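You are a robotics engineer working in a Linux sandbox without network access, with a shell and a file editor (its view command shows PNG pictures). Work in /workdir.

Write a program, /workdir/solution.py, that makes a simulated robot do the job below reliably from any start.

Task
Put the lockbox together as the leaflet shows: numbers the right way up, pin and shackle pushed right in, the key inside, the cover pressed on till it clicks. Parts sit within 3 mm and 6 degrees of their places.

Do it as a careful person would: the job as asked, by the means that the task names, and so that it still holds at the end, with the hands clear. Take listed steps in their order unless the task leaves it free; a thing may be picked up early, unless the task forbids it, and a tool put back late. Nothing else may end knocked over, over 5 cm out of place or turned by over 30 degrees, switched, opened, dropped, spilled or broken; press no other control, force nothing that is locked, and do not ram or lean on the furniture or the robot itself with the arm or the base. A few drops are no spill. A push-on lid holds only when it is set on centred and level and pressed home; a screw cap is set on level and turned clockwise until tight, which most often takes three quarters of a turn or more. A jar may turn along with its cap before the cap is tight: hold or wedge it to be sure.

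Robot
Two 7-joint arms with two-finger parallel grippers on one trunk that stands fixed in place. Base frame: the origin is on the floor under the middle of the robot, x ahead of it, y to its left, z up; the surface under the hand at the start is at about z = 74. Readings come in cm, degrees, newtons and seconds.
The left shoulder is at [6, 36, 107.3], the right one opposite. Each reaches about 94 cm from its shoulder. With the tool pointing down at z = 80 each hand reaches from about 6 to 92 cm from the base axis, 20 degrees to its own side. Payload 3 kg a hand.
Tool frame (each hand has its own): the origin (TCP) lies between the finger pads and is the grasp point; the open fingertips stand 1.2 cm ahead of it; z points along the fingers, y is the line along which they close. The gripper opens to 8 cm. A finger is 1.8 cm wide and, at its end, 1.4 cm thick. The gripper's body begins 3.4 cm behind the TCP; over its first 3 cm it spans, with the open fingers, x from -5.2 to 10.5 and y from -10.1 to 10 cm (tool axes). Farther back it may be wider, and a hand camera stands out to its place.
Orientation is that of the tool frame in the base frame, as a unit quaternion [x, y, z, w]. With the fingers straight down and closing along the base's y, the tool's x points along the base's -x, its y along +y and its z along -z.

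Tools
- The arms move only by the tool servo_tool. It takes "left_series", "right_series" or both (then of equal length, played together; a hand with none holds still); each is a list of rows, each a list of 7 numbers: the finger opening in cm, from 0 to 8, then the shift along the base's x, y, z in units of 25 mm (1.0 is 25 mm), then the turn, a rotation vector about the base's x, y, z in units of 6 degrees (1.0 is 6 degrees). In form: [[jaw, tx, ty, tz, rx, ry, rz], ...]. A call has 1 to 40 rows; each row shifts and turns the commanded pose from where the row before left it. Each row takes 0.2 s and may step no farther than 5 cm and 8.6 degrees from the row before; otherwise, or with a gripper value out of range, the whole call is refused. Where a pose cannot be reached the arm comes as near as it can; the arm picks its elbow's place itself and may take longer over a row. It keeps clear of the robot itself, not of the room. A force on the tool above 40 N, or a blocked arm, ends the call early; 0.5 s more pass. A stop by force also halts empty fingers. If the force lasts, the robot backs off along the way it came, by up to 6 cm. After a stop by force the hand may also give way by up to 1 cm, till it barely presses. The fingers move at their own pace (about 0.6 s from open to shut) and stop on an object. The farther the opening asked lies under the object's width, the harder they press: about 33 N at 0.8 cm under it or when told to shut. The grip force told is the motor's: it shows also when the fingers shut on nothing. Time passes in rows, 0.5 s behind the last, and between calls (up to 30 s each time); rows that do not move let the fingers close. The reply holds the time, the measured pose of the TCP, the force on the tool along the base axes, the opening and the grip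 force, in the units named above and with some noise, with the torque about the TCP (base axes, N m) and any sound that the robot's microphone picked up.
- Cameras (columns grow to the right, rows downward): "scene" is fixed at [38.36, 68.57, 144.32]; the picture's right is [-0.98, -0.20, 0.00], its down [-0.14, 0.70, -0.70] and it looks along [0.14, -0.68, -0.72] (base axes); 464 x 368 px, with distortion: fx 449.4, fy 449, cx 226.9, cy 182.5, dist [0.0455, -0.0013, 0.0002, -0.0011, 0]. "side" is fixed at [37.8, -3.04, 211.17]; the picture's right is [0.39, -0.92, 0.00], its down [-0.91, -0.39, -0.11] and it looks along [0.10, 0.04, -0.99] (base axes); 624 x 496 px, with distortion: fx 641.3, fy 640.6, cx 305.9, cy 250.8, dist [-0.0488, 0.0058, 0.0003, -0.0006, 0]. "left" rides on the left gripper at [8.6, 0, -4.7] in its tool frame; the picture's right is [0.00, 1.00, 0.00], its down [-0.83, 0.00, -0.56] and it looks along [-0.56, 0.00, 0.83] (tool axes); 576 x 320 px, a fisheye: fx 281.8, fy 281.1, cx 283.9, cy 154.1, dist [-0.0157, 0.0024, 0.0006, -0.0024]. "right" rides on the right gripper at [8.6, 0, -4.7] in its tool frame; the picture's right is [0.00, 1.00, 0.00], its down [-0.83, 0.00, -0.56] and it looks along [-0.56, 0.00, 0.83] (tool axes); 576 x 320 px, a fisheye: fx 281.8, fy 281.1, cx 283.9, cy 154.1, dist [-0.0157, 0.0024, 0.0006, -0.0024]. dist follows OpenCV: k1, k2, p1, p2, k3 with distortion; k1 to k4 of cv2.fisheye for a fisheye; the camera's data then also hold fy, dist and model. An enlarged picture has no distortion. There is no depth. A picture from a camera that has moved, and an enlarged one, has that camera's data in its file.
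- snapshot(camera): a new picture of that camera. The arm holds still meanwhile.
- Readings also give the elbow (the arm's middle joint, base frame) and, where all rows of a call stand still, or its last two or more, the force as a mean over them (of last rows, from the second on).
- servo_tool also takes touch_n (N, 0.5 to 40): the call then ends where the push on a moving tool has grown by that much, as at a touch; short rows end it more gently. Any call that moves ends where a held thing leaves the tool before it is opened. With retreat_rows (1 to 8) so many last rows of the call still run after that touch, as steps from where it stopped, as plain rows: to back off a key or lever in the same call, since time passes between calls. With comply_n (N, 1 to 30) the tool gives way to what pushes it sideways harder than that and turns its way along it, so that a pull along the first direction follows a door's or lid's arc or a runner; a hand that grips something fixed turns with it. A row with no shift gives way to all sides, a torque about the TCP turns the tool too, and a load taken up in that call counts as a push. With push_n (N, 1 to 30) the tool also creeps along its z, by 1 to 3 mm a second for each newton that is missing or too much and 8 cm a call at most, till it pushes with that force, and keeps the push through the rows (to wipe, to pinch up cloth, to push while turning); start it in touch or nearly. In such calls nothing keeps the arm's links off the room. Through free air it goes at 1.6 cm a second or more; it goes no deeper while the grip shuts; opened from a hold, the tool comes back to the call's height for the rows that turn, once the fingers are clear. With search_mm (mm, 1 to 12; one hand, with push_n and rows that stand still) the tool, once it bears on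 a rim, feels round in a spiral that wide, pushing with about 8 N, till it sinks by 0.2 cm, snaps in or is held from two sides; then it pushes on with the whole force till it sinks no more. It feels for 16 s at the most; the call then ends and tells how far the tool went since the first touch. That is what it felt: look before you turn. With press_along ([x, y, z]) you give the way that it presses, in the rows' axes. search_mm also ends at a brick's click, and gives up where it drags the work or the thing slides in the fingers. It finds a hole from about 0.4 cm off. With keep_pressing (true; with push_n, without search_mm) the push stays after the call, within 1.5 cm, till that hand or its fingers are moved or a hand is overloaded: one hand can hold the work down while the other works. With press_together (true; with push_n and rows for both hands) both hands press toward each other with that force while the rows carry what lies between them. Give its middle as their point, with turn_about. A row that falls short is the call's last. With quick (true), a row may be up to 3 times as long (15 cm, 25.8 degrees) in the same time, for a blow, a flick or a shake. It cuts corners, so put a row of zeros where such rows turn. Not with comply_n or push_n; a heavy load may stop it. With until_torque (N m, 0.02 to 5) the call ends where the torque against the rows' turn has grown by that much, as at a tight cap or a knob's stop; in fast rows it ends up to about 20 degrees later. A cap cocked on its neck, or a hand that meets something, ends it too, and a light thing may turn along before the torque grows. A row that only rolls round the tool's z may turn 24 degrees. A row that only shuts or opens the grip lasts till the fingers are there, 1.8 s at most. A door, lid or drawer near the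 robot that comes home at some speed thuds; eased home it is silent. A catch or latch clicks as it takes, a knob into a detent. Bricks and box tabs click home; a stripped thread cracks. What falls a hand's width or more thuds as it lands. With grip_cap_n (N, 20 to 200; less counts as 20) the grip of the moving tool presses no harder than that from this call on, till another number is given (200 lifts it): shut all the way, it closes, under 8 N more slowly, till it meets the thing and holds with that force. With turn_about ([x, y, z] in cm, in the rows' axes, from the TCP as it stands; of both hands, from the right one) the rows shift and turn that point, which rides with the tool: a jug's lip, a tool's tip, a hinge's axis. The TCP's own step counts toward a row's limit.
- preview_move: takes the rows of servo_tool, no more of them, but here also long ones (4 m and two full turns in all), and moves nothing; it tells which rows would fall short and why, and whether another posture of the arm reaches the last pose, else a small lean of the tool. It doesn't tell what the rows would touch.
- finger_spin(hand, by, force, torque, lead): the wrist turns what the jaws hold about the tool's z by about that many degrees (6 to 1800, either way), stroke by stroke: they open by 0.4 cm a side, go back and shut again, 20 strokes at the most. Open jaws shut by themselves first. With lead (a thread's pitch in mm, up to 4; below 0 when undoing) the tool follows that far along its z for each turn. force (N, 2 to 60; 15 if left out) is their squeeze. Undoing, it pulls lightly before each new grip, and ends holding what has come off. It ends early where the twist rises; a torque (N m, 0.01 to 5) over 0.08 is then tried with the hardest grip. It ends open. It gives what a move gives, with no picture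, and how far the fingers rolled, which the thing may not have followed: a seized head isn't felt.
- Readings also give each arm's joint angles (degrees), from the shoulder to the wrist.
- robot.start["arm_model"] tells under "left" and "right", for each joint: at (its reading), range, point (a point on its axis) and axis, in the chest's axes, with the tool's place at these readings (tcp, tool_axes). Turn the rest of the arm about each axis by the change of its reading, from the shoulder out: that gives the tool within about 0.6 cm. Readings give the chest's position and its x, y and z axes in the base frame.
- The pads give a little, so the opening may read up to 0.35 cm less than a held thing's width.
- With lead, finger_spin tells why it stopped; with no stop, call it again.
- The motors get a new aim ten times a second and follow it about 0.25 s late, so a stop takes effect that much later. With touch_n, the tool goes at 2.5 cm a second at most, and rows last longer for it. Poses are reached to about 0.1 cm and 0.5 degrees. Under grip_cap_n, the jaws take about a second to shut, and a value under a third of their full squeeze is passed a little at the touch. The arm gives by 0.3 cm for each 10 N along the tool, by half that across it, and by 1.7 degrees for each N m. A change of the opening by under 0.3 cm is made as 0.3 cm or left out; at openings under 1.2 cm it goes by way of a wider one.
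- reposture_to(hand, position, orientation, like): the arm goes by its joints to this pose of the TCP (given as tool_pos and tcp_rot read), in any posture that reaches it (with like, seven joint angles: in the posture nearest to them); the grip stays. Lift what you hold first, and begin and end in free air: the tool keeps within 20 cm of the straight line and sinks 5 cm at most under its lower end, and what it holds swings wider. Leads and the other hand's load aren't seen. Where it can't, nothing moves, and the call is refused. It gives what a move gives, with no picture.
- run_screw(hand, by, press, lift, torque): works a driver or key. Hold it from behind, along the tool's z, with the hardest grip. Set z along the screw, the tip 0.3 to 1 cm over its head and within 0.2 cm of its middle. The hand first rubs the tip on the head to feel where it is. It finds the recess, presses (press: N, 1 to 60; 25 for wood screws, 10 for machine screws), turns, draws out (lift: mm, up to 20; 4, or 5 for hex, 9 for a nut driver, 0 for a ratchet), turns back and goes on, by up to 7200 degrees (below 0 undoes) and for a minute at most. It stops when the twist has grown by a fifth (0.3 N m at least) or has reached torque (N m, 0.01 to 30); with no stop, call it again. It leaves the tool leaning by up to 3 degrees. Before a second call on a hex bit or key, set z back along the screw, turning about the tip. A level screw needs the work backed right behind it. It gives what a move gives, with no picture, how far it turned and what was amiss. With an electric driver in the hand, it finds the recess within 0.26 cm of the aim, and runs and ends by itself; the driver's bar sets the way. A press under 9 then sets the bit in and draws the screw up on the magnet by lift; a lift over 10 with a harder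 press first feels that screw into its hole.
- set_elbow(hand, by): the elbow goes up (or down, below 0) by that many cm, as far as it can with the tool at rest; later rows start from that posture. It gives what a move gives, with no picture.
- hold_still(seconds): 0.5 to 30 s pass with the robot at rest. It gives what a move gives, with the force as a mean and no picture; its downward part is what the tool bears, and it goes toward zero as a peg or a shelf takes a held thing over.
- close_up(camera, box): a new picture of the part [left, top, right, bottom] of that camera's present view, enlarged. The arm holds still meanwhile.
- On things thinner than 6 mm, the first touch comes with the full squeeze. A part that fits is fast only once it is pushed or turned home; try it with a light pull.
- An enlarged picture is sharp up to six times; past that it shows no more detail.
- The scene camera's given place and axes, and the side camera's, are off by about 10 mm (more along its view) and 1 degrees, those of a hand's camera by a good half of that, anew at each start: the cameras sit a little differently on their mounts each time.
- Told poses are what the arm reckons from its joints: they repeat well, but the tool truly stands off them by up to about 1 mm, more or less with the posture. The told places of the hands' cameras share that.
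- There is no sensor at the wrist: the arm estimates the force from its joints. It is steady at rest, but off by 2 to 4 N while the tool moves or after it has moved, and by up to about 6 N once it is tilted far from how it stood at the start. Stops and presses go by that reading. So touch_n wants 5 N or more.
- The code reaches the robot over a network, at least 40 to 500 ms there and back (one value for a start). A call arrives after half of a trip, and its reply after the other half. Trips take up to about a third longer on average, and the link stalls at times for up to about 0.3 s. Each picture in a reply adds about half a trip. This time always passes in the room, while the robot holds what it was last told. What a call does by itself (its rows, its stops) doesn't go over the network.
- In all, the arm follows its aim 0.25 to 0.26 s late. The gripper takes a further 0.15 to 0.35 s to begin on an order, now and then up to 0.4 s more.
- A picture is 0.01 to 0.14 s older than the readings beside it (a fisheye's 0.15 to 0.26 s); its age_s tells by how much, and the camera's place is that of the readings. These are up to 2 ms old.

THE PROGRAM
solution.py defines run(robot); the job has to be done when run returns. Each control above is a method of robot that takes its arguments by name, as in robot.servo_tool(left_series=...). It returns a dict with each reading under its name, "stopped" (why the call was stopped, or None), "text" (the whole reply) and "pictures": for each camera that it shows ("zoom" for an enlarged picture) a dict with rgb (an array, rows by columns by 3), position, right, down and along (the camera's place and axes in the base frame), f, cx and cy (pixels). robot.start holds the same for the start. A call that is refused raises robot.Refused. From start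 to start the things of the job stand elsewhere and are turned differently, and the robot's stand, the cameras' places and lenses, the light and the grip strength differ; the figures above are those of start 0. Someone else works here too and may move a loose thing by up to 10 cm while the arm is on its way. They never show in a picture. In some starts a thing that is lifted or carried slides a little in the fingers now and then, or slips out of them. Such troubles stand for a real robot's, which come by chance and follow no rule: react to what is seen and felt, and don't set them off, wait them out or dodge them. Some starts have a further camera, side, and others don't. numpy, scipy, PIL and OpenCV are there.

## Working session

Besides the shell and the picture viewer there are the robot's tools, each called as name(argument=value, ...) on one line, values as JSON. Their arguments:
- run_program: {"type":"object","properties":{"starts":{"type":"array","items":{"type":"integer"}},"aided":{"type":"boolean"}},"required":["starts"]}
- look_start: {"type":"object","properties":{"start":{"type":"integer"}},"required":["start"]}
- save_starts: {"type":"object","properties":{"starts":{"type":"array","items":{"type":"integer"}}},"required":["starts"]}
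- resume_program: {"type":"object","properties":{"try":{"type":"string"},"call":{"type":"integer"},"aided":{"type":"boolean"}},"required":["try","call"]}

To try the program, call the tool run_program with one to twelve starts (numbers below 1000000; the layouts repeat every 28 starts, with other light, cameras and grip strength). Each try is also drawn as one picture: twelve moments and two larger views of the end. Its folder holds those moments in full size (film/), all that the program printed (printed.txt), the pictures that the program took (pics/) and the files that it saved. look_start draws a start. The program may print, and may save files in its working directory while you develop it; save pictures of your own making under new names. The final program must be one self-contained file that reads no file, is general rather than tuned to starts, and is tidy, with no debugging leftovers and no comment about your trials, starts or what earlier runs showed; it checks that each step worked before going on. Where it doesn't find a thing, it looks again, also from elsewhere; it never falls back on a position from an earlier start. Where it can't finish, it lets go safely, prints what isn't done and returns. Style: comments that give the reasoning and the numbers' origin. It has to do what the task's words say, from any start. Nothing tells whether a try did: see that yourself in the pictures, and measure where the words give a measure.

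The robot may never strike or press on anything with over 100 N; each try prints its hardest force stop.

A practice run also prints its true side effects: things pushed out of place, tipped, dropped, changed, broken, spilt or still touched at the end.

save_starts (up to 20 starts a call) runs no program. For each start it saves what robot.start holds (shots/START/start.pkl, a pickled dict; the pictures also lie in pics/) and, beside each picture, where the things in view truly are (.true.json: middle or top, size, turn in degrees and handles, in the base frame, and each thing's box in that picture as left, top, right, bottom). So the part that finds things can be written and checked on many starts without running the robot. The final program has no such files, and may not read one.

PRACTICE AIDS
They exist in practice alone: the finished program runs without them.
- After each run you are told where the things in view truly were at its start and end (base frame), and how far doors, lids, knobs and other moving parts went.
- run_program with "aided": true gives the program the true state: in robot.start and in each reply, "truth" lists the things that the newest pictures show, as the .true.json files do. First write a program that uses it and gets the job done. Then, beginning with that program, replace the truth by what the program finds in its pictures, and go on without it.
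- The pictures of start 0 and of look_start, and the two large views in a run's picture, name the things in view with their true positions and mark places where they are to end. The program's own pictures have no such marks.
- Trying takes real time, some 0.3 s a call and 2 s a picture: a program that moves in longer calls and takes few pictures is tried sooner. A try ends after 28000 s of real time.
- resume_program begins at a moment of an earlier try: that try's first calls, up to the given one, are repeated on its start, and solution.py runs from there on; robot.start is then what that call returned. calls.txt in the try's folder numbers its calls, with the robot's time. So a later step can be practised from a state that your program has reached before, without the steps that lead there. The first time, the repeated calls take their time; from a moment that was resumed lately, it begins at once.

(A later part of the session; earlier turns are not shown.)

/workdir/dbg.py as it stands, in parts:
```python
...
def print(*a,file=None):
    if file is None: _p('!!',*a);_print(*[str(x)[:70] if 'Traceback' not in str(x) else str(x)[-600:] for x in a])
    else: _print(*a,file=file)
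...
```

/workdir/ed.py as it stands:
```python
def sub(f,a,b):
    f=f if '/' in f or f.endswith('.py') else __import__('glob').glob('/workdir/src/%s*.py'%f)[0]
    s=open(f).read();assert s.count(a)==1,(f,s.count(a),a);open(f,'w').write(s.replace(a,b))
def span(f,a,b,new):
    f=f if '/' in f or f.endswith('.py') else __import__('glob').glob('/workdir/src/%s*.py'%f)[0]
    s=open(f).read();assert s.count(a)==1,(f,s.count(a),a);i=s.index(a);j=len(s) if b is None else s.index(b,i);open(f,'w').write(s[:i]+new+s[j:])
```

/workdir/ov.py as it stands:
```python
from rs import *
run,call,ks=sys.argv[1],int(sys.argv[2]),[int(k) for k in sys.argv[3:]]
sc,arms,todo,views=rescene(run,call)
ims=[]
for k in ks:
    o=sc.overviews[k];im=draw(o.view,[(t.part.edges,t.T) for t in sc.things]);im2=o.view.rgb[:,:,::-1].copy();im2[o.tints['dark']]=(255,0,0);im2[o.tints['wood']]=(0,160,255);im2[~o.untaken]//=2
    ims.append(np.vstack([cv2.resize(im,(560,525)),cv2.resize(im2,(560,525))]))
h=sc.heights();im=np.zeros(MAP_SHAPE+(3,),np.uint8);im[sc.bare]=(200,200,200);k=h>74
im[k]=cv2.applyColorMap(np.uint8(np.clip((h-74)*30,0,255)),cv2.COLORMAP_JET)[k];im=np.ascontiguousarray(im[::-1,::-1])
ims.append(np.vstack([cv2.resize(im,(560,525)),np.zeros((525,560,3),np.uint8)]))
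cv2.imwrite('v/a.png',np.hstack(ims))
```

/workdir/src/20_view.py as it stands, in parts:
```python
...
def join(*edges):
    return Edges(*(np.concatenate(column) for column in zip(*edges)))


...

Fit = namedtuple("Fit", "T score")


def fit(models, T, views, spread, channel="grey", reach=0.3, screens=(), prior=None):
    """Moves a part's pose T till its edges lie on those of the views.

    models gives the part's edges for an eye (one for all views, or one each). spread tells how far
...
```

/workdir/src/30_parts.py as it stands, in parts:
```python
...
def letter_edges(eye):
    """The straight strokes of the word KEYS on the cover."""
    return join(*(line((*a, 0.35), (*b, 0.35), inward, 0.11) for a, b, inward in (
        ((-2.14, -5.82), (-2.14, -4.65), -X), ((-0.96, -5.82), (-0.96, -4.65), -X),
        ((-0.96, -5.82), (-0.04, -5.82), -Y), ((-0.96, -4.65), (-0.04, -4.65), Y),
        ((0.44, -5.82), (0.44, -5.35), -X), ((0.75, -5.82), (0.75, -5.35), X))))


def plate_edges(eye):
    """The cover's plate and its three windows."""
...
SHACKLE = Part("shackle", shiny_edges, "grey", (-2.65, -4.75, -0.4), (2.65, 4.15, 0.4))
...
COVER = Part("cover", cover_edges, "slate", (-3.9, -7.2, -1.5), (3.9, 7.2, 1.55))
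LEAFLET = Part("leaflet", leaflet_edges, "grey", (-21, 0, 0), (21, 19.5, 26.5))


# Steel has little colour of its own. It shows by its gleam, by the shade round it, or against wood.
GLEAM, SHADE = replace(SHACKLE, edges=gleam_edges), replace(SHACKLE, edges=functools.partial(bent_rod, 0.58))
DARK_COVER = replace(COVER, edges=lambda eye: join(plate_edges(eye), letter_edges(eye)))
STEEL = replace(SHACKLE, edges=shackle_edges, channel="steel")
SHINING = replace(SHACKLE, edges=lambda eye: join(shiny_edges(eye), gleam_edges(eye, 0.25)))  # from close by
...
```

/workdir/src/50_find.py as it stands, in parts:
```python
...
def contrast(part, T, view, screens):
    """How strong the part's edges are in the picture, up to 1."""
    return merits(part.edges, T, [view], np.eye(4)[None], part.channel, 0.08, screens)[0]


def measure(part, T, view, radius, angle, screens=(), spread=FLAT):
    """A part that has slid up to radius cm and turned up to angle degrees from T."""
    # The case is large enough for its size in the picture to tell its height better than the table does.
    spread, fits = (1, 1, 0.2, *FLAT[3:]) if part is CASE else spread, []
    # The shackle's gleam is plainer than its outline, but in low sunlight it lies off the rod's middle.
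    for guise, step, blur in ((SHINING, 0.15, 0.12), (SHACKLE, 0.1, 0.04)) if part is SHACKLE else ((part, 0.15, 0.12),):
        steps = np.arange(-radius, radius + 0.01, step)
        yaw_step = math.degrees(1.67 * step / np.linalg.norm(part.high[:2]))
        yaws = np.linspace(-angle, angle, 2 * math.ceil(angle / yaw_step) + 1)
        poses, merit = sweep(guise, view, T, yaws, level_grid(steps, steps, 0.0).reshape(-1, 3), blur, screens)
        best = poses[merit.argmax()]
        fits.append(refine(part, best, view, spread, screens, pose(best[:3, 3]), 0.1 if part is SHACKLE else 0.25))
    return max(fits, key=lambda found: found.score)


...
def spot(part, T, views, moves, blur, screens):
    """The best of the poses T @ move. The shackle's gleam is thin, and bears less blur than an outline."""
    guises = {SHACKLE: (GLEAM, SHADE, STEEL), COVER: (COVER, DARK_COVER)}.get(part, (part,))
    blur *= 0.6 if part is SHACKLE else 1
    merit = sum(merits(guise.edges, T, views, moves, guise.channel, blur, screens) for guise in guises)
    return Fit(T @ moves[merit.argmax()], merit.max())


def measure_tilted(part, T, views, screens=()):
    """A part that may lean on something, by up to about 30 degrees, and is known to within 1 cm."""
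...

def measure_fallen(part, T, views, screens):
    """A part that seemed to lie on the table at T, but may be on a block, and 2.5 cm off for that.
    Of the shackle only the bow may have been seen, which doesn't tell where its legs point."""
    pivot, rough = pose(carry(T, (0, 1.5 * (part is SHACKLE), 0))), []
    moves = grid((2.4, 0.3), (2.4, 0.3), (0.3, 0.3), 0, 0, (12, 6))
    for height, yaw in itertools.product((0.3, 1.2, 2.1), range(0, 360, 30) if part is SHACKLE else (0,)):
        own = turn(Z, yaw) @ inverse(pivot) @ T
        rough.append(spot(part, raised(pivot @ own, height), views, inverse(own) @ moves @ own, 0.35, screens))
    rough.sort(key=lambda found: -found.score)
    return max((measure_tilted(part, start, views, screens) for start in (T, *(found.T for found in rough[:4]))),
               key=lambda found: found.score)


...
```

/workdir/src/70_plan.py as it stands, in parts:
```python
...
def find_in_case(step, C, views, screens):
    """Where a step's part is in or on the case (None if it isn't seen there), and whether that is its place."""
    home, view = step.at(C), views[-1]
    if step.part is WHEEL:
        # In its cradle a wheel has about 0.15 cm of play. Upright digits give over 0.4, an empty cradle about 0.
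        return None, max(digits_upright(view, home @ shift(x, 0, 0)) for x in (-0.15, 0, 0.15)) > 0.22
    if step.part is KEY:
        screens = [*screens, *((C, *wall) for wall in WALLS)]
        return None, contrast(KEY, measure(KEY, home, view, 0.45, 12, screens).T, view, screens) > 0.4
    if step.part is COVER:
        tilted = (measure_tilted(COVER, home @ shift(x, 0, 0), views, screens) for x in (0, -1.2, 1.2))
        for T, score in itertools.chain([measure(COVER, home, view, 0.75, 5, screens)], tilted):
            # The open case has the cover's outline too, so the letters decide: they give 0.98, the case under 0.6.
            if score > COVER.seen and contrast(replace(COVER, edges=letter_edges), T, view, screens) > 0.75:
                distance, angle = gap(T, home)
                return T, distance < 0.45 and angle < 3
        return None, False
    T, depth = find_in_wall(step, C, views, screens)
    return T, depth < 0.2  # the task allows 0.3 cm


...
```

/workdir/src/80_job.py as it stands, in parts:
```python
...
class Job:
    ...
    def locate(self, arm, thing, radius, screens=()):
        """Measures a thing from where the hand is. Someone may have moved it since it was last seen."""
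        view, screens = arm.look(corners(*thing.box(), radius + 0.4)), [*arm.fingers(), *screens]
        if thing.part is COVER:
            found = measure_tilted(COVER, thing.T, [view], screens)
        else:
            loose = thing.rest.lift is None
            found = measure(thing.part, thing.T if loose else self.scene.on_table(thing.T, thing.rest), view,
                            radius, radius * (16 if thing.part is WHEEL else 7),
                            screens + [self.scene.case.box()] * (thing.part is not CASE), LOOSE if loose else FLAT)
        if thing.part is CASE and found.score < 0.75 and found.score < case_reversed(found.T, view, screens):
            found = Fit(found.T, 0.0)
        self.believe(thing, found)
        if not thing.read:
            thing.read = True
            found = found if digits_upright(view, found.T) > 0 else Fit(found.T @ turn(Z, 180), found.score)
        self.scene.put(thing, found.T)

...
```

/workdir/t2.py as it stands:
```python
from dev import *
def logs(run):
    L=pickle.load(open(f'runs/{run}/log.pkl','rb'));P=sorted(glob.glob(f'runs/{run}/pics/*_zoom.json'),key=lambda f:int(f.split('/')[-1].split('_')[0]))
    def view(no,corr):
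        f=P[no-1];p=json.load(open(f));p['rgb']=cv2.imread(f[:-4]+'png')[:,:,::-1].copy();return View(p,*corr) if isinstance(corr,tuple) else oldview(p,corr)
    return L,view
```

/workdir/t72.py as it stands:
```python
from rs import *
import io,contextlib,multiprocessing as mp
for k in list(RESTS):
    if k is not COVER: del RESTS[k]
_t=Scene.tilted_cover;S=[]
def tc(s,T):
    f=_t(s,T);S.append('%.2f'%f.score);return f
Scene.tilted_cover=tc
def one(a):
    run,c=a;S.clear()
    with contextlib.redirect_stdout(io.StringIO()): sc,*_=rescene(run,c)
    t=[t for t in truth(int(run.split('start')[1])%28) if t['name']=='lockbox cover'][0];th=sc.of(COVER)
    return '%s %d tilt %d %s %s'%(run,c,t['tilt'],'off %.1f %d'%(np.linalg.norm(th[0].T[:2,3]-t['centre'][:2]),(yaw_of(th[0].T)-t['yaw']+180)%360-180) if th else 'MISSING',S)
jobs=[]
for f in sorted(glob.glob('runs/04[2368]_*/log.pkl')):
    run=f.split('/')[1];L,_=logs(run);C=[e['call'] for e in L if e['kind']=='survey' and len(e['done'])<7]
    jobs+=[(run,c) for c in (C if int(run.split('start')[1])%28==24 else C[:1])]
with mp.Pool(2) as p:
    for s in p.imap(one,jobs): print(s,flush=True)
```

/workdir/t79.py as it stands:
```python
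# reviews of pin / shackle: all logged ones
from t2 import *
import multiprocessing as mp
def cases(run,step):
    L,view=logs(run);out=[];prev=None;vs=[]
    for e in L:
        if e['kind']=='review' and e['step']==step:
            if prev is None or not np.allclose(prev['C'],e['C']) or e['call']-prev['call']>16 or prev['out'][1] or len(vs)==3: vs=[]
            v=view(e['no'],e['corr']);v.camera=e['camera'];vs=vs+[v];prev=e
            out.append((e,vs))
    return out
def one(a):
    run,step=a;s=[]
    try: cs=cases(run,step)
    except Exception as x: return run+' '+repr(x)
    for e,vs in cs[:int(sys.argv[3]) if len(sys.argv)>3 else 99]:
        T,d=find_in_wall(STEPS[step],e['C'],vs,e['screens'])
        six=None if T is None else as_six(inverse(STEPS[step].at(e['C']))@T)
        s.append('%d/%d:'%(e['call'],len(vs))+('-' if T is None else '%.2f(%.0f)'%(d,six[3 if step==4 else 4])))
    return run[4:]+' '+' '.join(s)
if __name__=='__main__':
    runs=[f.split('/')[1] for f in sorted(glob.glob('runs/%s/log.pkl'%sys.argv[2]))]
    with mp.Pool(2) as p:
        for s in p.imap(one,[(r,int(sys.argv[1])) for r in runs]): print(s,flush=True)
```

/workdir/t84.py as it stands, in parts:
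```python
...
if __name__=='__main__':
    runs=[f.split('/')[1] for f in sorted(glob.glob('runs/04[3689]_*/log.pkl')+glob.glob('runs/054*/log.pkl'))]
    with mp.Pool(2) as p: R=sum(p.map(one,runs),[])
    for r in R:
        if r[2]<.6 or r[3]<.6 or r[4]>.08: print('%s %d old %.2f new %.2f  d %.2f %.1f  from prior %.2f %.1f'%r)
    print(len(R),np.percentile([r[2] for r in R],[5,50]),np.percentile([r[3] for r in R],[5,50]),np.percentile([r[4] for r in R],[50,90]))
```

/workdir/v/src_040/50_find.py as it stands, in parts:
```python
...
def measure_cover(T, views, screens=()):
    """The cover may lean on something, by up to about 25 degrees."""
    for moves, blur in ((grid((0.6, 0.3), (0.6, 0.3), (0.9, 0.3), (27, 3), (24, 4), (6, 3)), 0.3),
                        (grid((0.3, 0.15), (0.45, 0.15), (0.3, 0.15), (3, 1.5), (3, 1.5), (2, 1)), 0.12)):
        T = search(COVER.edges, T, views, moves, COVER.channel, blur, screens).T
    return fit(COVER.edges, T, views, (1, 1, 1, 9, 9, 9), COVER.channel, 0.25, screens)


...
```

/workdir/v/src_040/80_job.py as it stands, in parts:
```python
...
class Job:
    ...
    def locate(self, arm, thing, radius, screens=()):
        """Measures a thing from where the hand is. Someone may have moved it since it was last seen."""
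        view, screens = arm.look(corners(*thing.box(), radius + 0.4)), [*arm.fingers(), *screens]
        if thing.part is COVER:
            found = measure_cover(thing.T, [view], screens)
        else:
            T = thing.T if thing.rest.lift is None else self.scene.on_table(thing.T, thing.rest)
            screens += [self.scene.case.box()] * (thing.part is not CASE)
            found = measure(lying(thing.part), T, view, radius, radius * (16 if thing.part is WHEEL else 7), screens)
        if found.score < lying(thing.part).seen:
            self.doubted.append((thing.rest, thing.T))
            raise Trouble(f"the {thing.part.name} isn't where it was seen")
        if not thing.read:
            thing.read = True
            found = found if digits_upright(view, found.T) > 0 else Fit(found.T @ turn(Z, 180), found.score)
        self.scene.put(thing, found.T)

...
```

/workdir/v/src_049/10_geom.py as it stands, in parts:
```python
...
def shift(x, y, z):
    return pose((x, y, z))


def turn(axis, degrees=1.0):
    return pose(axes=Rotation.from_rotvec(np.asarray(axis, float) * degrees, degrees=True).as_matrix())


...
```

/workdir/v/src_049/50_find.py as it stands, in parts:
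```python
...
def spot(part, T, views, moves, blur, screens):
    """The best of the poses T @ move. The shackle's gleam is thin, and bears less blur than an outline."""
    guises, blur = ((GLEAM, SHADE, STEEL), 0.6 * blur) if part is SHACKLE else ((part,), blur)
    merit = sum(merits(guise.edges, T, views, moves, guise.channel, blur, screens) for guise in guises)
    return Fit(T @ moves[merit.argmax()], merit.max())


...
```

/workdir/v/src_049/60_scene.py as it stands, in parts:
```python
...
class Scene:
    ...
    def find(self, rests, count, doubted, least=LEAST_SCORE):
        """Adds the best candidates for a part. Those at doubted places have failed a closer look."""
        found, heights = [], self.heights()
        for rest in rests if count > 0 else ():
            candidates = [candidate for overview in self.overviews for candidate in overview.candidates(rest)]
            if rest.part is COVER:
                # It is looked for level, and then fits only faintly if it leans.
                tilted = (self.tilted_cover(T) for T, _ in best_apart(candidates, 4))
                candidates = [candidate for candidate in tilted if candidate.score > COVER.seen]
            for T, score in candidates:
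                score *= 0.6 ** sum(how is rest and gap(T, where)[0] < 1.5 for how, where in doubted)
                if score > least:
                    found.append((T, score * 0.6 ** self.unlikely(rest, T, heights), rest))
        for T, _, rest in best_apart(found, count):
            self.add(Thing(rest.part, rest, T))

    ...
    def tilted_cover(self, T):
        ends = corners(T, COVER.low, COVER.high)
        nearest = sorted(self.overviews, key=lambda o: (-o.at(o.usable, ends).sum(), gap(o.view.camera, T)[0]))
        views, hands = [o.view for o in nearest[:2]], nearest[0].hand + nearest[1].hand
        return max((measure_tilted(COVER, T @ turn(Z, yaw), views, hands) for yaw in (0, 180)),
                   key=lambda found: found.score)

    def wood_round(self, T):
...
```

```bash
cd /workdir; python3 - <<'E'
from ed import *
sub('50','''    guises = {SHACKLE: (GLEAM, SHADE, STEEL), COVER: (COVER, DARK_COVER)}.get(part, (part,))
    blur *= 0.6 if part is SHACKLE else 1
''','''    guises, blur = ((GLEAM, SHADE, STEEL), 0.6 * blur) if part is SHACKLE else ((part,), blur)
''')
E
sed -i "s/if r\[2\]<.6 or r\[3\]<.6 or r\[4\]>.08/if r[3]<.82/" t84.py; OMP_NUM_THREADS=1 python3 t84.py; sed -i "s#runs/04\[2368\]_\*/log.pkl#runs/0[45][234689]_*/log.pkl#; s/if int(run.split('start')\[1\])%28==24 else/if int(run.split('start')[1])%28==24 or '133' in run else/" t72.py; time OMP_NUM_THREADS=1 timeout 520 python3 t72.py > v/t72.txt; cat v/t72.txt
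```

```text
043_start50 555 old 0.46 new 0.56  d 0.58 18.5  from prior 1.30 23.3
043_start50 555 old 0.48 new 0.49  d 0.13 6.9  from prior 1.17 29.7
043_start50 555 old 0.56 new 0.31  d 0.47 12.1  from prior 1.43 19.5
043_start50H 603 old 0.78 new 0.78  d 0.13 0.6  from prior 0.13 1.4
046_start52 841 old 0.43 new 0.33  d 0.96 13.4  from prior 1.24 13.5
046_start52 980 old 0.21 new 0.25  d 1.48 6.5  from prior 1.15 38.5
046_start56 378 old 0.53 new 0.53  d 0.24 3.6  from prior 1.25 11.7
049_start66 526 old 0.39 new 0.42  d 0.87 25.9  from prior 0.89 41.8
049_start66 526 old 0.38 new 0.54  d 0.65 11.7  from prior 0.61 30.2
049_start66 526 old 0.50 new 0.53  d 1.11 25.9  from prior 1.30 26.7
054_start120 858 old 0.29 new 0.41  d 0.44 57.5  from prior 1.05 33.8
054_start120 858 old 0.29 new 0.36  d 2.33 71.0  from prior 0.74 29.9
054_start120 858 old 0.41 new 0.50  d 0.71 39.2  from prior 1.35 12.4
123 [0.381 0.905] [0.494 0.96 ] [0.004 0.571]
042_start11 64 tilt 16 off 0.1 0 ['0.96', '0.46']
042_start12 61 tilt 16 off 0.1 0 ['0.99']
042_start14 64 tilt 21 off 0.1 0 ['0.91', '0.45', '0.29', '0.00']
042_start17 68 tilt 13 off 0.1 0 ['0.94', '0.36', '0.39']
042_start21 59 tilt 5 off 0.1 0 ['0.90', '0.78']
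043_start43 62 tilt 15 off 0.1 0 ['0.90']
043_start44 68 tilt 14 off 0.1 0 ['0.87']
043_start46 67 tilt 11 off 0.1 0 ['0.98']
043_start47 67 tilt 18 off 0.1 0 ['0.81']
043_start48 62 tilt 14 off 0.2 0 ['0.92']
043_start50 64 tilt 0 off 0.0 0 ['0.96']
046_start51 64 tilt 16 off 0.1 0 ['0.98']
046_start52 64 tilt 25 off 0.3 0 ['0.34', '0.87', '0.44', '0.41']
046_start52 289 tilt 25 off 0.1 1 ['0.80']
046_start52 445 tilt 25 off 0.1 1 ['0.90', '0.39', '0.57', '0.50']
046_start52 529 tilt 25 off 0.2 0 ['0.84']
046_start52 783 tilt 25 off 0.2 0 ['0.88', '0.45', '0.40']
046_start52 832 tilt 25 off 0.1 1 ['0.90', '0.90', '0.56', '0.51']
046_start52 892 tilt 25 off 0.2 0 ['0.82']
046_start52 971 tilt 25 off 0.2 0 ['0.83', '0.33', '0.42']
046_start52 1028 tilt 25 off 0.1 0 ['0.90', '0.91', '0.52', '0.53']
046_start53 70 tilt 11 off 0.4 -4 ['0.79']
046_start54 70 tilt 0 off 0.2 0 ['1.00']
046_start55 70 tilt 13 off 0.3 0 ['0.97']
046_start56 62 tilt 14 off 0.1 0 ['0.95', '0.36']
048_start57 77 tilt 1 off 0.1 0 ['1.00']
048_start58 81 tilt 5 off 0.2 0 ['0.98']
048_start59 82 tilt 20 off 0.2 0 ['0.90', '0.46']
048_start60 81 tilt 0 off 0.0 0 ['0.92', '0.31']
048_start61 80 tilt 0 off 0.3 0 ['0.93', '0.34', '0.38']
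048_start80 75 tilt 25 off 0.2 0 ['0.93', '0.27', '0.46']
048_start80 201 tilt 25 off 0.0 0 ['0.93', '0.92', '0.36', '0.48']
048_start80 389 tilt 25 off 0.1 0 ['0.93']
048_start80 527 tilt 25 off 0.1 0 ['0.93', '0.93', '0.32', '0.46']
048_start80 622 tilt 25 off 0.1 0 ['0.91', '0.61', '0.35', '0.47']
049_start62 76 tilt 8 off 0.2 0 ['0.93', '0.38', '0.19', '0.11']
049_start63 72 tilt 18 off 0.2 0 ['0.94']
049_start64 78 tilt 1 off 0.1 0 ['0.94']
049_start65 71 tilt 6 off 0.1 0 ['0.98', '0.39']
049_start66 75 tilt 0 off 0.2 0 ['0.93']
049_start67 77 tilt 16 off 0.2 0 ['0.97', '0.37', '0.20']
054_start120 78 tilt 1 off 0.1 0 ['0.94', '0.50', '0.42', '0.14']
054_start133 80 tilt 5 off 0.1 0 ['0.94', '0.26', '0.44', '0.24']
054_start133 452 tilt 5 off 0.0 0 ['0.91', '0.28', '0.27', '0.31']
054_start133 595 tilt 5 off 0.1 0 ['0.91', '0.27', '0.38', '0.24']
054_start133 732 tilt 5 off 0.1 0 ['0.91', '0.38', '0.38', '0.34']
054_start133 874 tilt 5 off 0.2 0 ['0.90', '0.31', '0.37', '0.34']
054_start133 970 tilt 5 off 0.0 0 ['0.27', '0.87', '0.37', '0.27']
054_start133 1100 tilt 5 off 0.0 0 ['0.93', '0.61', '0.23', '0.34']
054_start133 1257 tilt 5 off 0.1 0 ['0.91', '0.27', '0.41', '0.26']
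054_start133 1351 tilt 5 off 0.1 0 ['0.92', '0.34', '0.25', '0.32']
054_start133 1484 tilt 5 off 0.1 0 ['0.91', '0.23', '0.37', '0.33']
054_start133 1599 tilt 5 off 0.0 0 ['0.93', '0.20', '0.33', '0.35']
054_start133 1752 tilt 5 off 0.5 5 ['0.53', '0.31', '0.37', '0.30']
054_start133 1878 tilt 5 off 0.1 0 ['0.91', '0.62', '0.35', '0.27']
054_start133 1984 tilt 5 off 0.1 0 ['0.26', '0.91', '0.26', '0.39']
054_start133 2127 tilt 5 off 0.1 0 ['0.91', '0.31', '0.39', '0.27']
054_start133 2277 tilt 5 off 0.1 0 ['0.90', '0.33', '0.30', '0.38']
054_start133 2390 tilt 5 off 0.1 0 ['0.92', '0.28', '0.37', '0.26']
054_start133 2494 tilt 5 off 0.1 0 ['0.93', '0.36', '0.33', '0.27']
054_start133 2577 tilt 5 off 0.1 0 ['0.94', '0.34', '0.31', '0.32']
054_start133 2667 tilt 5 off 0.1 0 ['0.92', '0.23', '0.27', '0.29']
054_start133 2864 tilt 5 off 0.1 0 ['0.90', '0.25', '0.54', '0.29']
054_start133 2970 tilt 5 off 0.1 0 ['0.90', '0.37', '0.25', '0.24']
054_start133 3156 tilt 5 off 0.1 0 ['0.91', '0.37', '0.36', '0.35']
054_start133 3255 tilt 5 off 0.1 0 ['0.91', '0.25', '0.24', '0.23']
054_start133 3364 tilt 5 off 0.1 0 ['0.91', '0.36', '0.26', '0.31']
054_start136 81 tilt 25 off 0.0 0 ['0.93', '0.52', '0.48']
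054_start136 234 tilt 25 off 0.0 0 ['0.92', '0.41', '0.45']
054_start136 443 tilt 25 off 0.4 1 ['0.71']
054_start136 548 tilt 25 off 0.1 -179 ['0.74']
real	8m40.023s
user	0m0.562s
sys	0m0.099s
```

```bash
cd /workdir; cat > t85.py <<'E'
from t2 import *
import multiprocessing as mp
def one(run):
    L,view=logs(run);out=[]
    for e in [e for e in L if e['kind']=='cover'][:2]:
        v=view(e['no'],e['corr']);f=measure_tilted(COVER,e['T'],[v],e['screens']);g=measure_tilted(COVER,f.T@turn(Z,180),[v],e['screens'])
        let=lambda T:contrast(replace(COVER,edges=letter_edges),T,v,e['screens'])
        out.append('%.2f(%.2f) rev %.2f(%.2f)'%(f.score,let(f.T),g.score,let(g.T)))
    return run[4:]+' '+' | '.join(out)
if __name__=='__main__':
    runs=[f.split('/')[1] for f in sorted(glob.glob('runs/04[689]_*/log.pkl')+glob.glob('runs/054*/log.pkl'))]
    with mp.Pool(2) as p: print('\n'.join(p.map(one,runs)))
E
OMP_NUM_THREADS=1 python3 t85.py; grep "SURVEY\|PLAN\|!!" runs/054_start136/dbg.txt | tail -8 | cut -c1-150; python3 ov.py 054_start136 548 3 2 > /dev/null
```

```text
start51 0.97(0.99) rev 0.75(0.02) | 0.96(0.98) rev 0.76(-0.01)
start52 0.33(0.22) rev 0.45(0.80) | 0.25(0.29) rev 0.12(0.01)
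start53 0.98(0.99) rev 0.67(-0.02) | 0.96(0.98) rev 0.71(-0.01)
start54 0.96(0.99) rev 0.78(-0.00) | 0.96(0.98) rev 0.77(-0.01)
start55 0.97(0.99) rev 0.78(0.02) | 0.96(0.99) rev 0.77(0.00)
start56 0.97(0.99) rev 0.76(0.01) | 0.98(0.99) rev 0.79(-0.02)
start57 0.98(0.98) rev 0.81(0.00) | 0.97(0.97) rev 0.76(0.03)
start58 0.99(0.99) rev 0.79(-0.00) | 0.97(0.99) rev 0.77(0.01)
start59 0.93(0.99) rev 0.69(0.03) | 0.91(0.99) rev 0.77(0.00)
start60 0.96(1.00) rev 0.76(0.00) | 0.96(1.00) rev 0.62(0.01)
start61 0.98(0.99) rev 0.81(0.00) | 0.97(0.99) rev 0.76(-0.00)
start80 0.97(1.00) rev 0.52(-0.00) | 0.97(0.99) rev 0.76(-0.02)
start62 0.96(0.99) rev 0.81(-0.00) | 0.96(0.99) rev 0.77(-0.01)
start63 0.97(1.00) rev 0.78(-0.02) | 0.95(0.99) rev 0.67(0.01)
start64 0.96(0.99) rev 0.78(-0.00) | 0.97(1.00) rev 0.77(0.02)
start65 0.96(0.99) rev 0.57(0.02) | 0.91(0.99) rev 0.57(0.03)
start66 0.97(0.98) rev 0.78(-0.01) | 0.97(0.98) rev 0.75(0.00)
start67 0.99(1.00) rev 0.78(0.01) | 0.93(1.00) rev 0.76(-0.01)
start120 0.96(0.99) rev 0.78(-0.01) | 0.95(0.99) rev 0.66(-0.01)
start133 0.97(0.99) rev 0.54(0.04) | 0.97(0.97) rev 0.61(0.06)
start136 0.90(0.94) rev 0.72(0.01) | 0.98(0.99) rev 0.80(-0.01)
start140 
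start147 0.98(0.99) rev 0.78(0.01) | 0.92(0.98) rev 0.61(0.01)
start62 0.98(0.99) rev 0.82(-0.01) | 0.95(0.99) rev 0.77(-0.01)
[443] 630s SURVEY case(55.1 2.2 129) cover(79.2 19.8 -155) key(68.9 -5.3 -44)
[443] 630s PLAN key : key at [68.9 -5.3] -44, left arm, cost 0.6 (grip 0 lean 0) 
[486] 690s PLAN cover : cover at [79.2 19.8] -155, left arm, cost 0.6 (grip 0 lean 7) 
[494] 707s !! the left hand didn't get where it was sent (out of reach); looking again
[548] 761s SURVEY case(55.1 2.1 129) cover(80.0 20.1 -159)
[548] 761s PLAN cover : cover at [80.  20.1] -159, left arm, cost 1.8 (grip 1 lean 13) -> [46. 12.] -39
[576] 812s PLAN cover : cover at [46. 12.] -39, left arm, cost 0.3 (grip 0 lean 0) 
[619] 889s !! the lockbox is together
```

View /workdir/v/a.png

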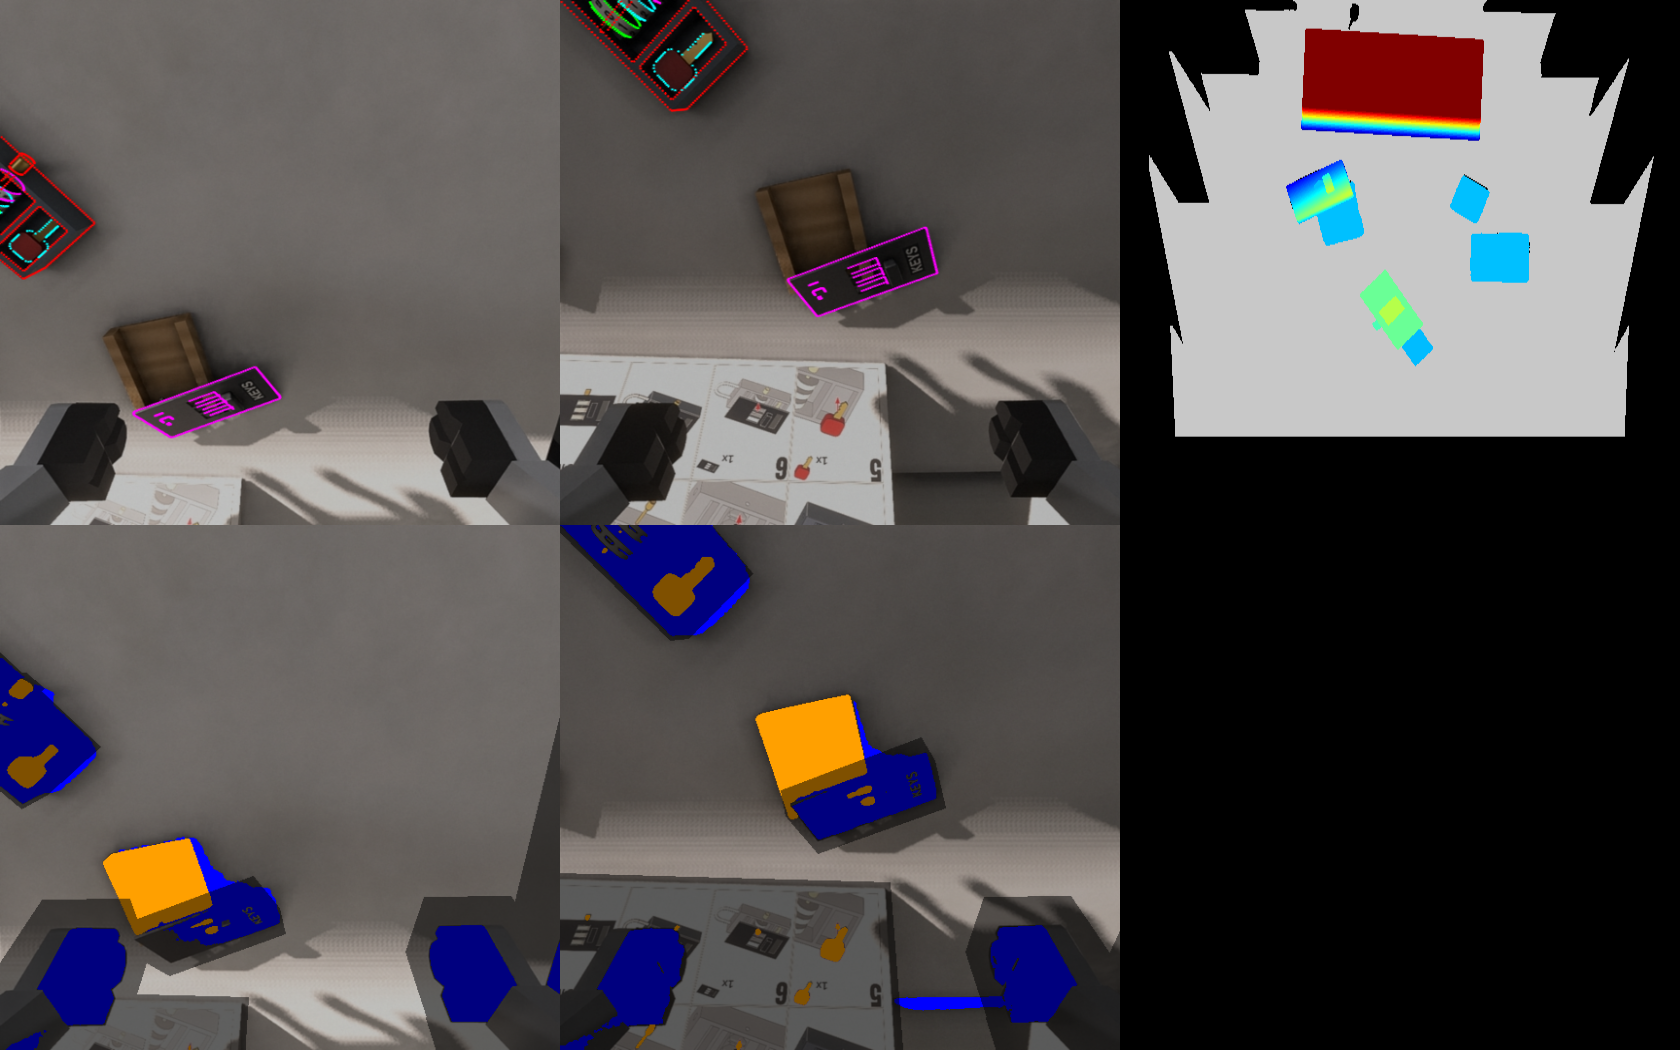

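```bash
cd /workdir; python3 - <<'E'
from ed import *
sub('50','''def measure_fallen(part''','''def measure_cover(T, views, screens):
    """The wrong way round, 0.8 of its edges still fit, and 0.55 fit the open case: the letters have to show too."""
    T, score = measure_tilted(COVER, T, views, screens)
    return Fit(T, score * (0.5 + 0.5 * max(contrast(LETTERS, T, view, screens) for view in views)))


def measure_fallen(part''')
sub('30','''DARK_COVER = replace(COVER, edges=lambda eye: join(plate_edges(eye), letter_edges(eye)))
''','')
sub('30','''

# Steel has little colour''','''
LETTERS = replace(COVER, edges=letter_edges)
DARK_COVER = replace(COVER, edges=lambda eye: join(plate_edges(eye), letter_edges(eye)))  # from afar
# Steel has little colour''')
sub('30','''(21, 19.5, 26.5))

''','''(21, 19.5, 26.5))
''') if False else None
sub('60','''        return max((measure_tilted(COVER, T @ turn(Z, yaw), views, hands) for yaw in (0, 180)),
                   key=lambda found: found.score)
''','''        found = best_fit(measure_cover(T @ turn(Z, yaw), views, hands) for yaw in (0, 180))
        return best_fit([found, measure_cover(found.T @ turn(Z, 180), views, hands)])
''')
sub('20','''Fit = namedtuple("Fit", "T score")
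''','''Fit = namedtuple("Fit", "T score")


def best_fit(fits):
    return max(fits, key=lambda found: found.score)
''')
sub('50','''    for guise, step, blur in ((SHINING, 0.15, 0.12), (SHACKLE, 0.1, 0.04)) if part is SHACKLE else ((part, 0.15, 0.12),):
''','''    passes = [(SHINING, 0.15, 0.12), (SHACKLE, 0.1, 0.04)] if part is SHACKLE else [(part, 0.15, 0.12)]
    for guise, step, blur in passes:
''')
sub('50','''    return max(fits, key=lambda found: found.score)
''','''    return best_fit(fits)
''')
sub('50','''    return max((measure_tilted(part, start, views, screens) for start in (T, *(found.T for found in rough[:4]))),
               key=lambda found: found.score)
''','''    return best_fit(measure_tilted(part, start, views, screens) for start in (T, *(found.T for found in rough[:4])))
''')
sub('70','''        tilted = (measure_tilted(COVER, home @ shift(x, 0, 0), views, screens) for x in (0, -1.2, 1.2))
        for T, score in itertools.chain([measure(COVER, home, view, 0.75, 5, screens)], tilted):
            # The open case has the cover's outline too, so the letters decide: they give 0.98, the case under 0.6.
            if score > COVER.seen and contrast(replace(COVER, edges=letter_edges), T, view, screens) > 0.75:
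                distance, angle = gap(T, home)
                return T, distance < 0.45 and angle < 3
        return None, False
''','''        T, score = best_fit(measure_cover(home @ shift(x, 0, 0), views, screens) for x in (0, -1.2, 1.2))
        distance, angle = gap(T, home)
        return (T, distance < 0.45 and angle < 3) if score > 0.6 else (None, False)
''')
sub('80','found = measure_tilted(COVER, thing.T, [view], screens)','found = measure_cover(thing.T, [view], screens)')
E
grep -n "LETTERS" -B3 -A8 src/30_parts.py | sed -n 1,16p
cat > t86.py <<'E'
from t79 import *
def one(run):
    s=[]
    try: cs=cases(run,6)
    except Exception as x: return run
    for e,vs in cs:
        home=STEPS[6].at(e['C']);fs=[measure_cover(home@shift(x,0,0),vs,e['screens']) for x in (0,-1.2,1.2)];T,sc=best_fit(fs)
        s.append('%d/%d old %s new %.2f(%.2f) %.2f %.1f'%(e['call'],len(vs),e['out'][1],sc,fs[0].score,*gap(T,home)))
    return run[4:]+' '+' | '.join(s)
if __name__=='__main__':
    runs=[f.split('/')[1] for f in sorted(glob.glob('runs/04[23689]_*/log.pkl')+glob.glob('runs/054*/log.pkl'))]
    with mp.Pool(2) as p: print('\n'.join(p.map(one,runs)))
E
time OMP_NUM_THREADS=1 python3 t86.py
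```

```text
169-COVER = Part("cover", cover_edges, "slate", (-3.9, -7.2, -1.5), (3.9, 7.2, 1.55))
170-LEAFLET = Part("leaflet", leaflet_edges, "grey", (-21, 0, 0), (21, 19.5, 26.5))
171-
172:LETTERS = replace(COVER, edges=letter_edges)
173-DARK_COVER = replace(COVER, edges=lambda eye: join(plate_edges(eye), letter_edges(eye)))  # from afar
174-# Steel has little colour of its own. It shows by its gleam, by the shade round it, or against wood.
175-GLEAM, SHADE = replace(SHACKLE, edges=gleam_edges), replace(SHACKLE, edges=functools.partial(bent_rod, 0.58))
176-STEEL = replace(SHACKLE, edges=shackle_edges, channel="steel")
177-SHINING = replace(SHACKLE, edges=lambda eye: join(shiny_edges(eye), gleam_edges(eye, 0.25)))  # from close by
178-
179-
180-def corners(T, low, high, margin=0.0):
start11 586/1 old False new 0.33(0.33) 0.90 5.5 | 590/2 old False new 0.30(0.22) 1.15 14.2 | 595/3 old False new 0.37(0.37) 0.36 0.3 | 636/1 old False new 0.98(0.98) 0.10 0.4 | 640/2 old True new 0.82(0.82) 0.09 0.3
start12 761/1 old True new 0.97(0.97) 0.04 0.3
start14 635/1 old False new 0.51(0.51) 0.39 7.6 | 640/2 old True new 0.84(0.84) 0.07 1.2
start17 390/1 old True new 0.98(0.98) 0.08 0.2
start21 435/1 old True new 0.94(0.94) 0.08 0.6
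start43 450/1 old True new 0.97(0.97) 0.04 0.5
start44 397/1 old True new 0.97(0.97) 0.15 0.2
start46 1319/1 old True new 0.95(0.95) 0.05 0.2
start47 502/1 old True new 0.99(0.99) 0.04 0.3
start48 378/1 old True new 0.98(0.98) 0.02 0.2
start50 555/1 old False new 0.32(0.32) 1.30 23.3 | 560/2 old False new 0.32(0.27) 1.11 11.6 | 565/3 old False new 0.29(0.29) 0.89 30.5 | 639/1 old True new 0.95(0.95) 0.08 0.4
start51 431/1 old True new 0.98(0.98) 0.10 0.3
start52 1098/1 old True new 0.97(0.97) 0.05 0.2
start53 392/1 old True new 0.97(0.97) 0.08 0.3
start54 432/1 old True new 0.95(0.95) 0.15 0.6
start55 431/1 old True new 0.95(0.95) 0.09 0.3
start56 378/1 old False new 0.97(0.96) 0.08 0.3 | 383/2 old True new 0.94(0.94) 0.08 0.5
start57 608/1 old False new 0.99(0.99) 0.04 0.2 | 613/2 old True new 0.97(0.97) 0.04 0.4
start58 412/1 old True new 0.97(0.97) 0.04 0.5
start59 501/1 old True new 0.98(0.98) 0.07 0.8
start60 558/1 old True new 0.96(0.96) 0.06 0.4
start61 427/1 old True new 0.97(0.97) 0.03 0.3
start80 824/1 old True new 0.96(0.96) 0.07 0.3
start62 
start63 414/1 old True new 0.95(0.95) 0.07 0.4
start64 597/1 old True new 0.98(0.98) 0.06 0.3
start65 
start66 526/1 old False new 0.33(0.30) 0.73 30.2 | 531/2 old False new 0.28(0.28) 1.38 18.4 | 534/3 old False new 0.32(0.32) 0.38 1.2 | 578/1 old True new 0.97(0.97) 0.05 0.3
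start67 550/1 old True new 0.96(0.96) 0.06 0.3
start120 858/1 old False new 0.29(0.26) 1.14 12.4 | 861/2 old False new 0.30(0.24) 1.03 3.5 | 866/3 old False new 0.30(0.28) 1.02 3.7 | 898/1 old True new 0.93(0.93) 0.07 1.2
start133 
start136 614/1 old True new 0.94(0.94) 0.02 0.5
start140 
start147 420/1 old True new 0.96(0.96) 0.07 0.3
start62 397/1 old True new 0.93(0.93) 0.05 1.0
real	0m49.581s
user	1m21.140s
sys	0m2.453s
```

```bash
cd /workdir; sed -i "s/or '133' in run else C\[:1\])\]/or '133' in run else C[:1])]\njobs=[j for k,j in enumerate(jobs) if '136' in j[0] or j[1] in (1752,445,783) or (j[1]<90 and k%2)]/" t72.py; time OMP_NUM_THREADS=1 timeout 560 python3 t72.py
```

```text
042_start12 61 tilt 16 off 0.1 0 ['0.98']
042_start17 68 tilt 13 off 0.1 0 ['0.91', '0.19', '0.23']
043_start43 62 tilt 15 off 0.1 0 ['0.86']
043_start46 67 tilt 11 off 0.1 0 ['0.95']
043_start48 62 tilt 14 off 0.2 0 ['0.89']
046_start51 64 tilt 16 off 0.1 0 ['0.95']
046_start52 445 tilt 25 off 0.1 1 ['0.76', '0.28', '0.37', '0.35']
046_start52 783 tilt 25 off 0.2 0 ['0.73', '0.29', '0.40']
046_start53 70 tilt 11 off 0.4 -4 ['0.73']
046_start55 70 tilt 13 off 0.3 0 ['0.91']
048_start57 77 tilt 1 off 0.1 0 ['0.98']
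048_start59 82 tilt 20 off 0.2 0 ['0.86', '0.26']
048_start61 80 tilt 0 off 0.3 0 ['0.91', '0.25', '0.24']
049_start62 76 tilt 8 off 0.2 0 ['0.91', '0.22', '0.12', '0.05']
049_start64 78 tilt 1 off 0.1 0 ['0.91']
049_start66 75 tilt 0 off 0.2 0 ['0.89']
054_start120 78 tilt 1 off 0.1 0 ['0.91', '0.28', '0.26', '0.07']
054_start133 1752 tilt 5 off 0.5 5 ['0.49', '0.25', '0.29', '0.27']
054_start136 81 tilt 25 off 0.0 0 ['0.84', '0.30', '0.28']
054_start136 234 tilt 25 off 0.0 0 ['0.81', '0.27', '0.28']
054_start136 443 tilt 25 MISSING ['0.44']
054_start136 548 tilt 25 off 0.8 6 ['0.50']
054_start140 78 tilt 14 off 0.3 0 ['0.78', '0.21']
054_start62 78 tilt 8 off 0.2 0 ['0.90', '0.24', '0.09', '0.05']
real	2m27.453s
user	4m32.968s
sys	0m5.427s
```

```bash
cd /workdir; python3 - <<'E'
from ed import *
sub('60','''        found = best_fit(measure_cover(T @ turn(Z, yaw), views, hands) for yaw in (0, 180))
        return best_fit([found, measure_cover(found.T @ turn(Z, 180), views, hands)])
''','''        found = Fit(T, 0.0)
        for _ in range(2):
            # A steep cover is too far from level to be reached in one fit.
            if found.score < 0.7:
                found = best_fit([found, *(measure_cover(found.T @ turn(Z, yaw), views, hands) for yaw in (0, 180))])
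        return found
''')
sub('60','if candidate.score > COVER.seen]','if candidate.score > 1.6 * least]')
E
sed -i "s/jobs=\[j for k,j in enumerate(jobs) if .*/jobs=[j for k,j in enumerate(jobs) if '136' in j[0] or j[1] in (1752,445,783) or 'start53' in j[0]]/" t72.py; time OMP_NUM_THREADS=1 timeout 560 python3 t72.py
```

```text
046_start52 445 tilt 25 off 0.1 1 ['0.76', '0.28', '0.76', '0.35']
046_start52 783 tilt 25 off 0.2 0 ['0.73', '0.29', '0.46']
046_start53 70 tilt 11 off 0.4 -4 ['0.73']
054_start133 1752 tilt 5 off 0.1 0 ['0.89', '0.25', '0.29', '0.27']
054_start136 81 tilt 25 off 0.0 0 ['0.84', '0.35', '0.28']
054_start136 234 tilt 25 off 0.0 0 ['0.81', '0.27', '0.29']
054_start136 443 tilt 25 off 0.0 0 ['0.79']
054_start136 548 tilt 25 off 0.1 0 ['0.82']
real	0m58.170s
user	1m46.959s
sys	0m2.102s
```

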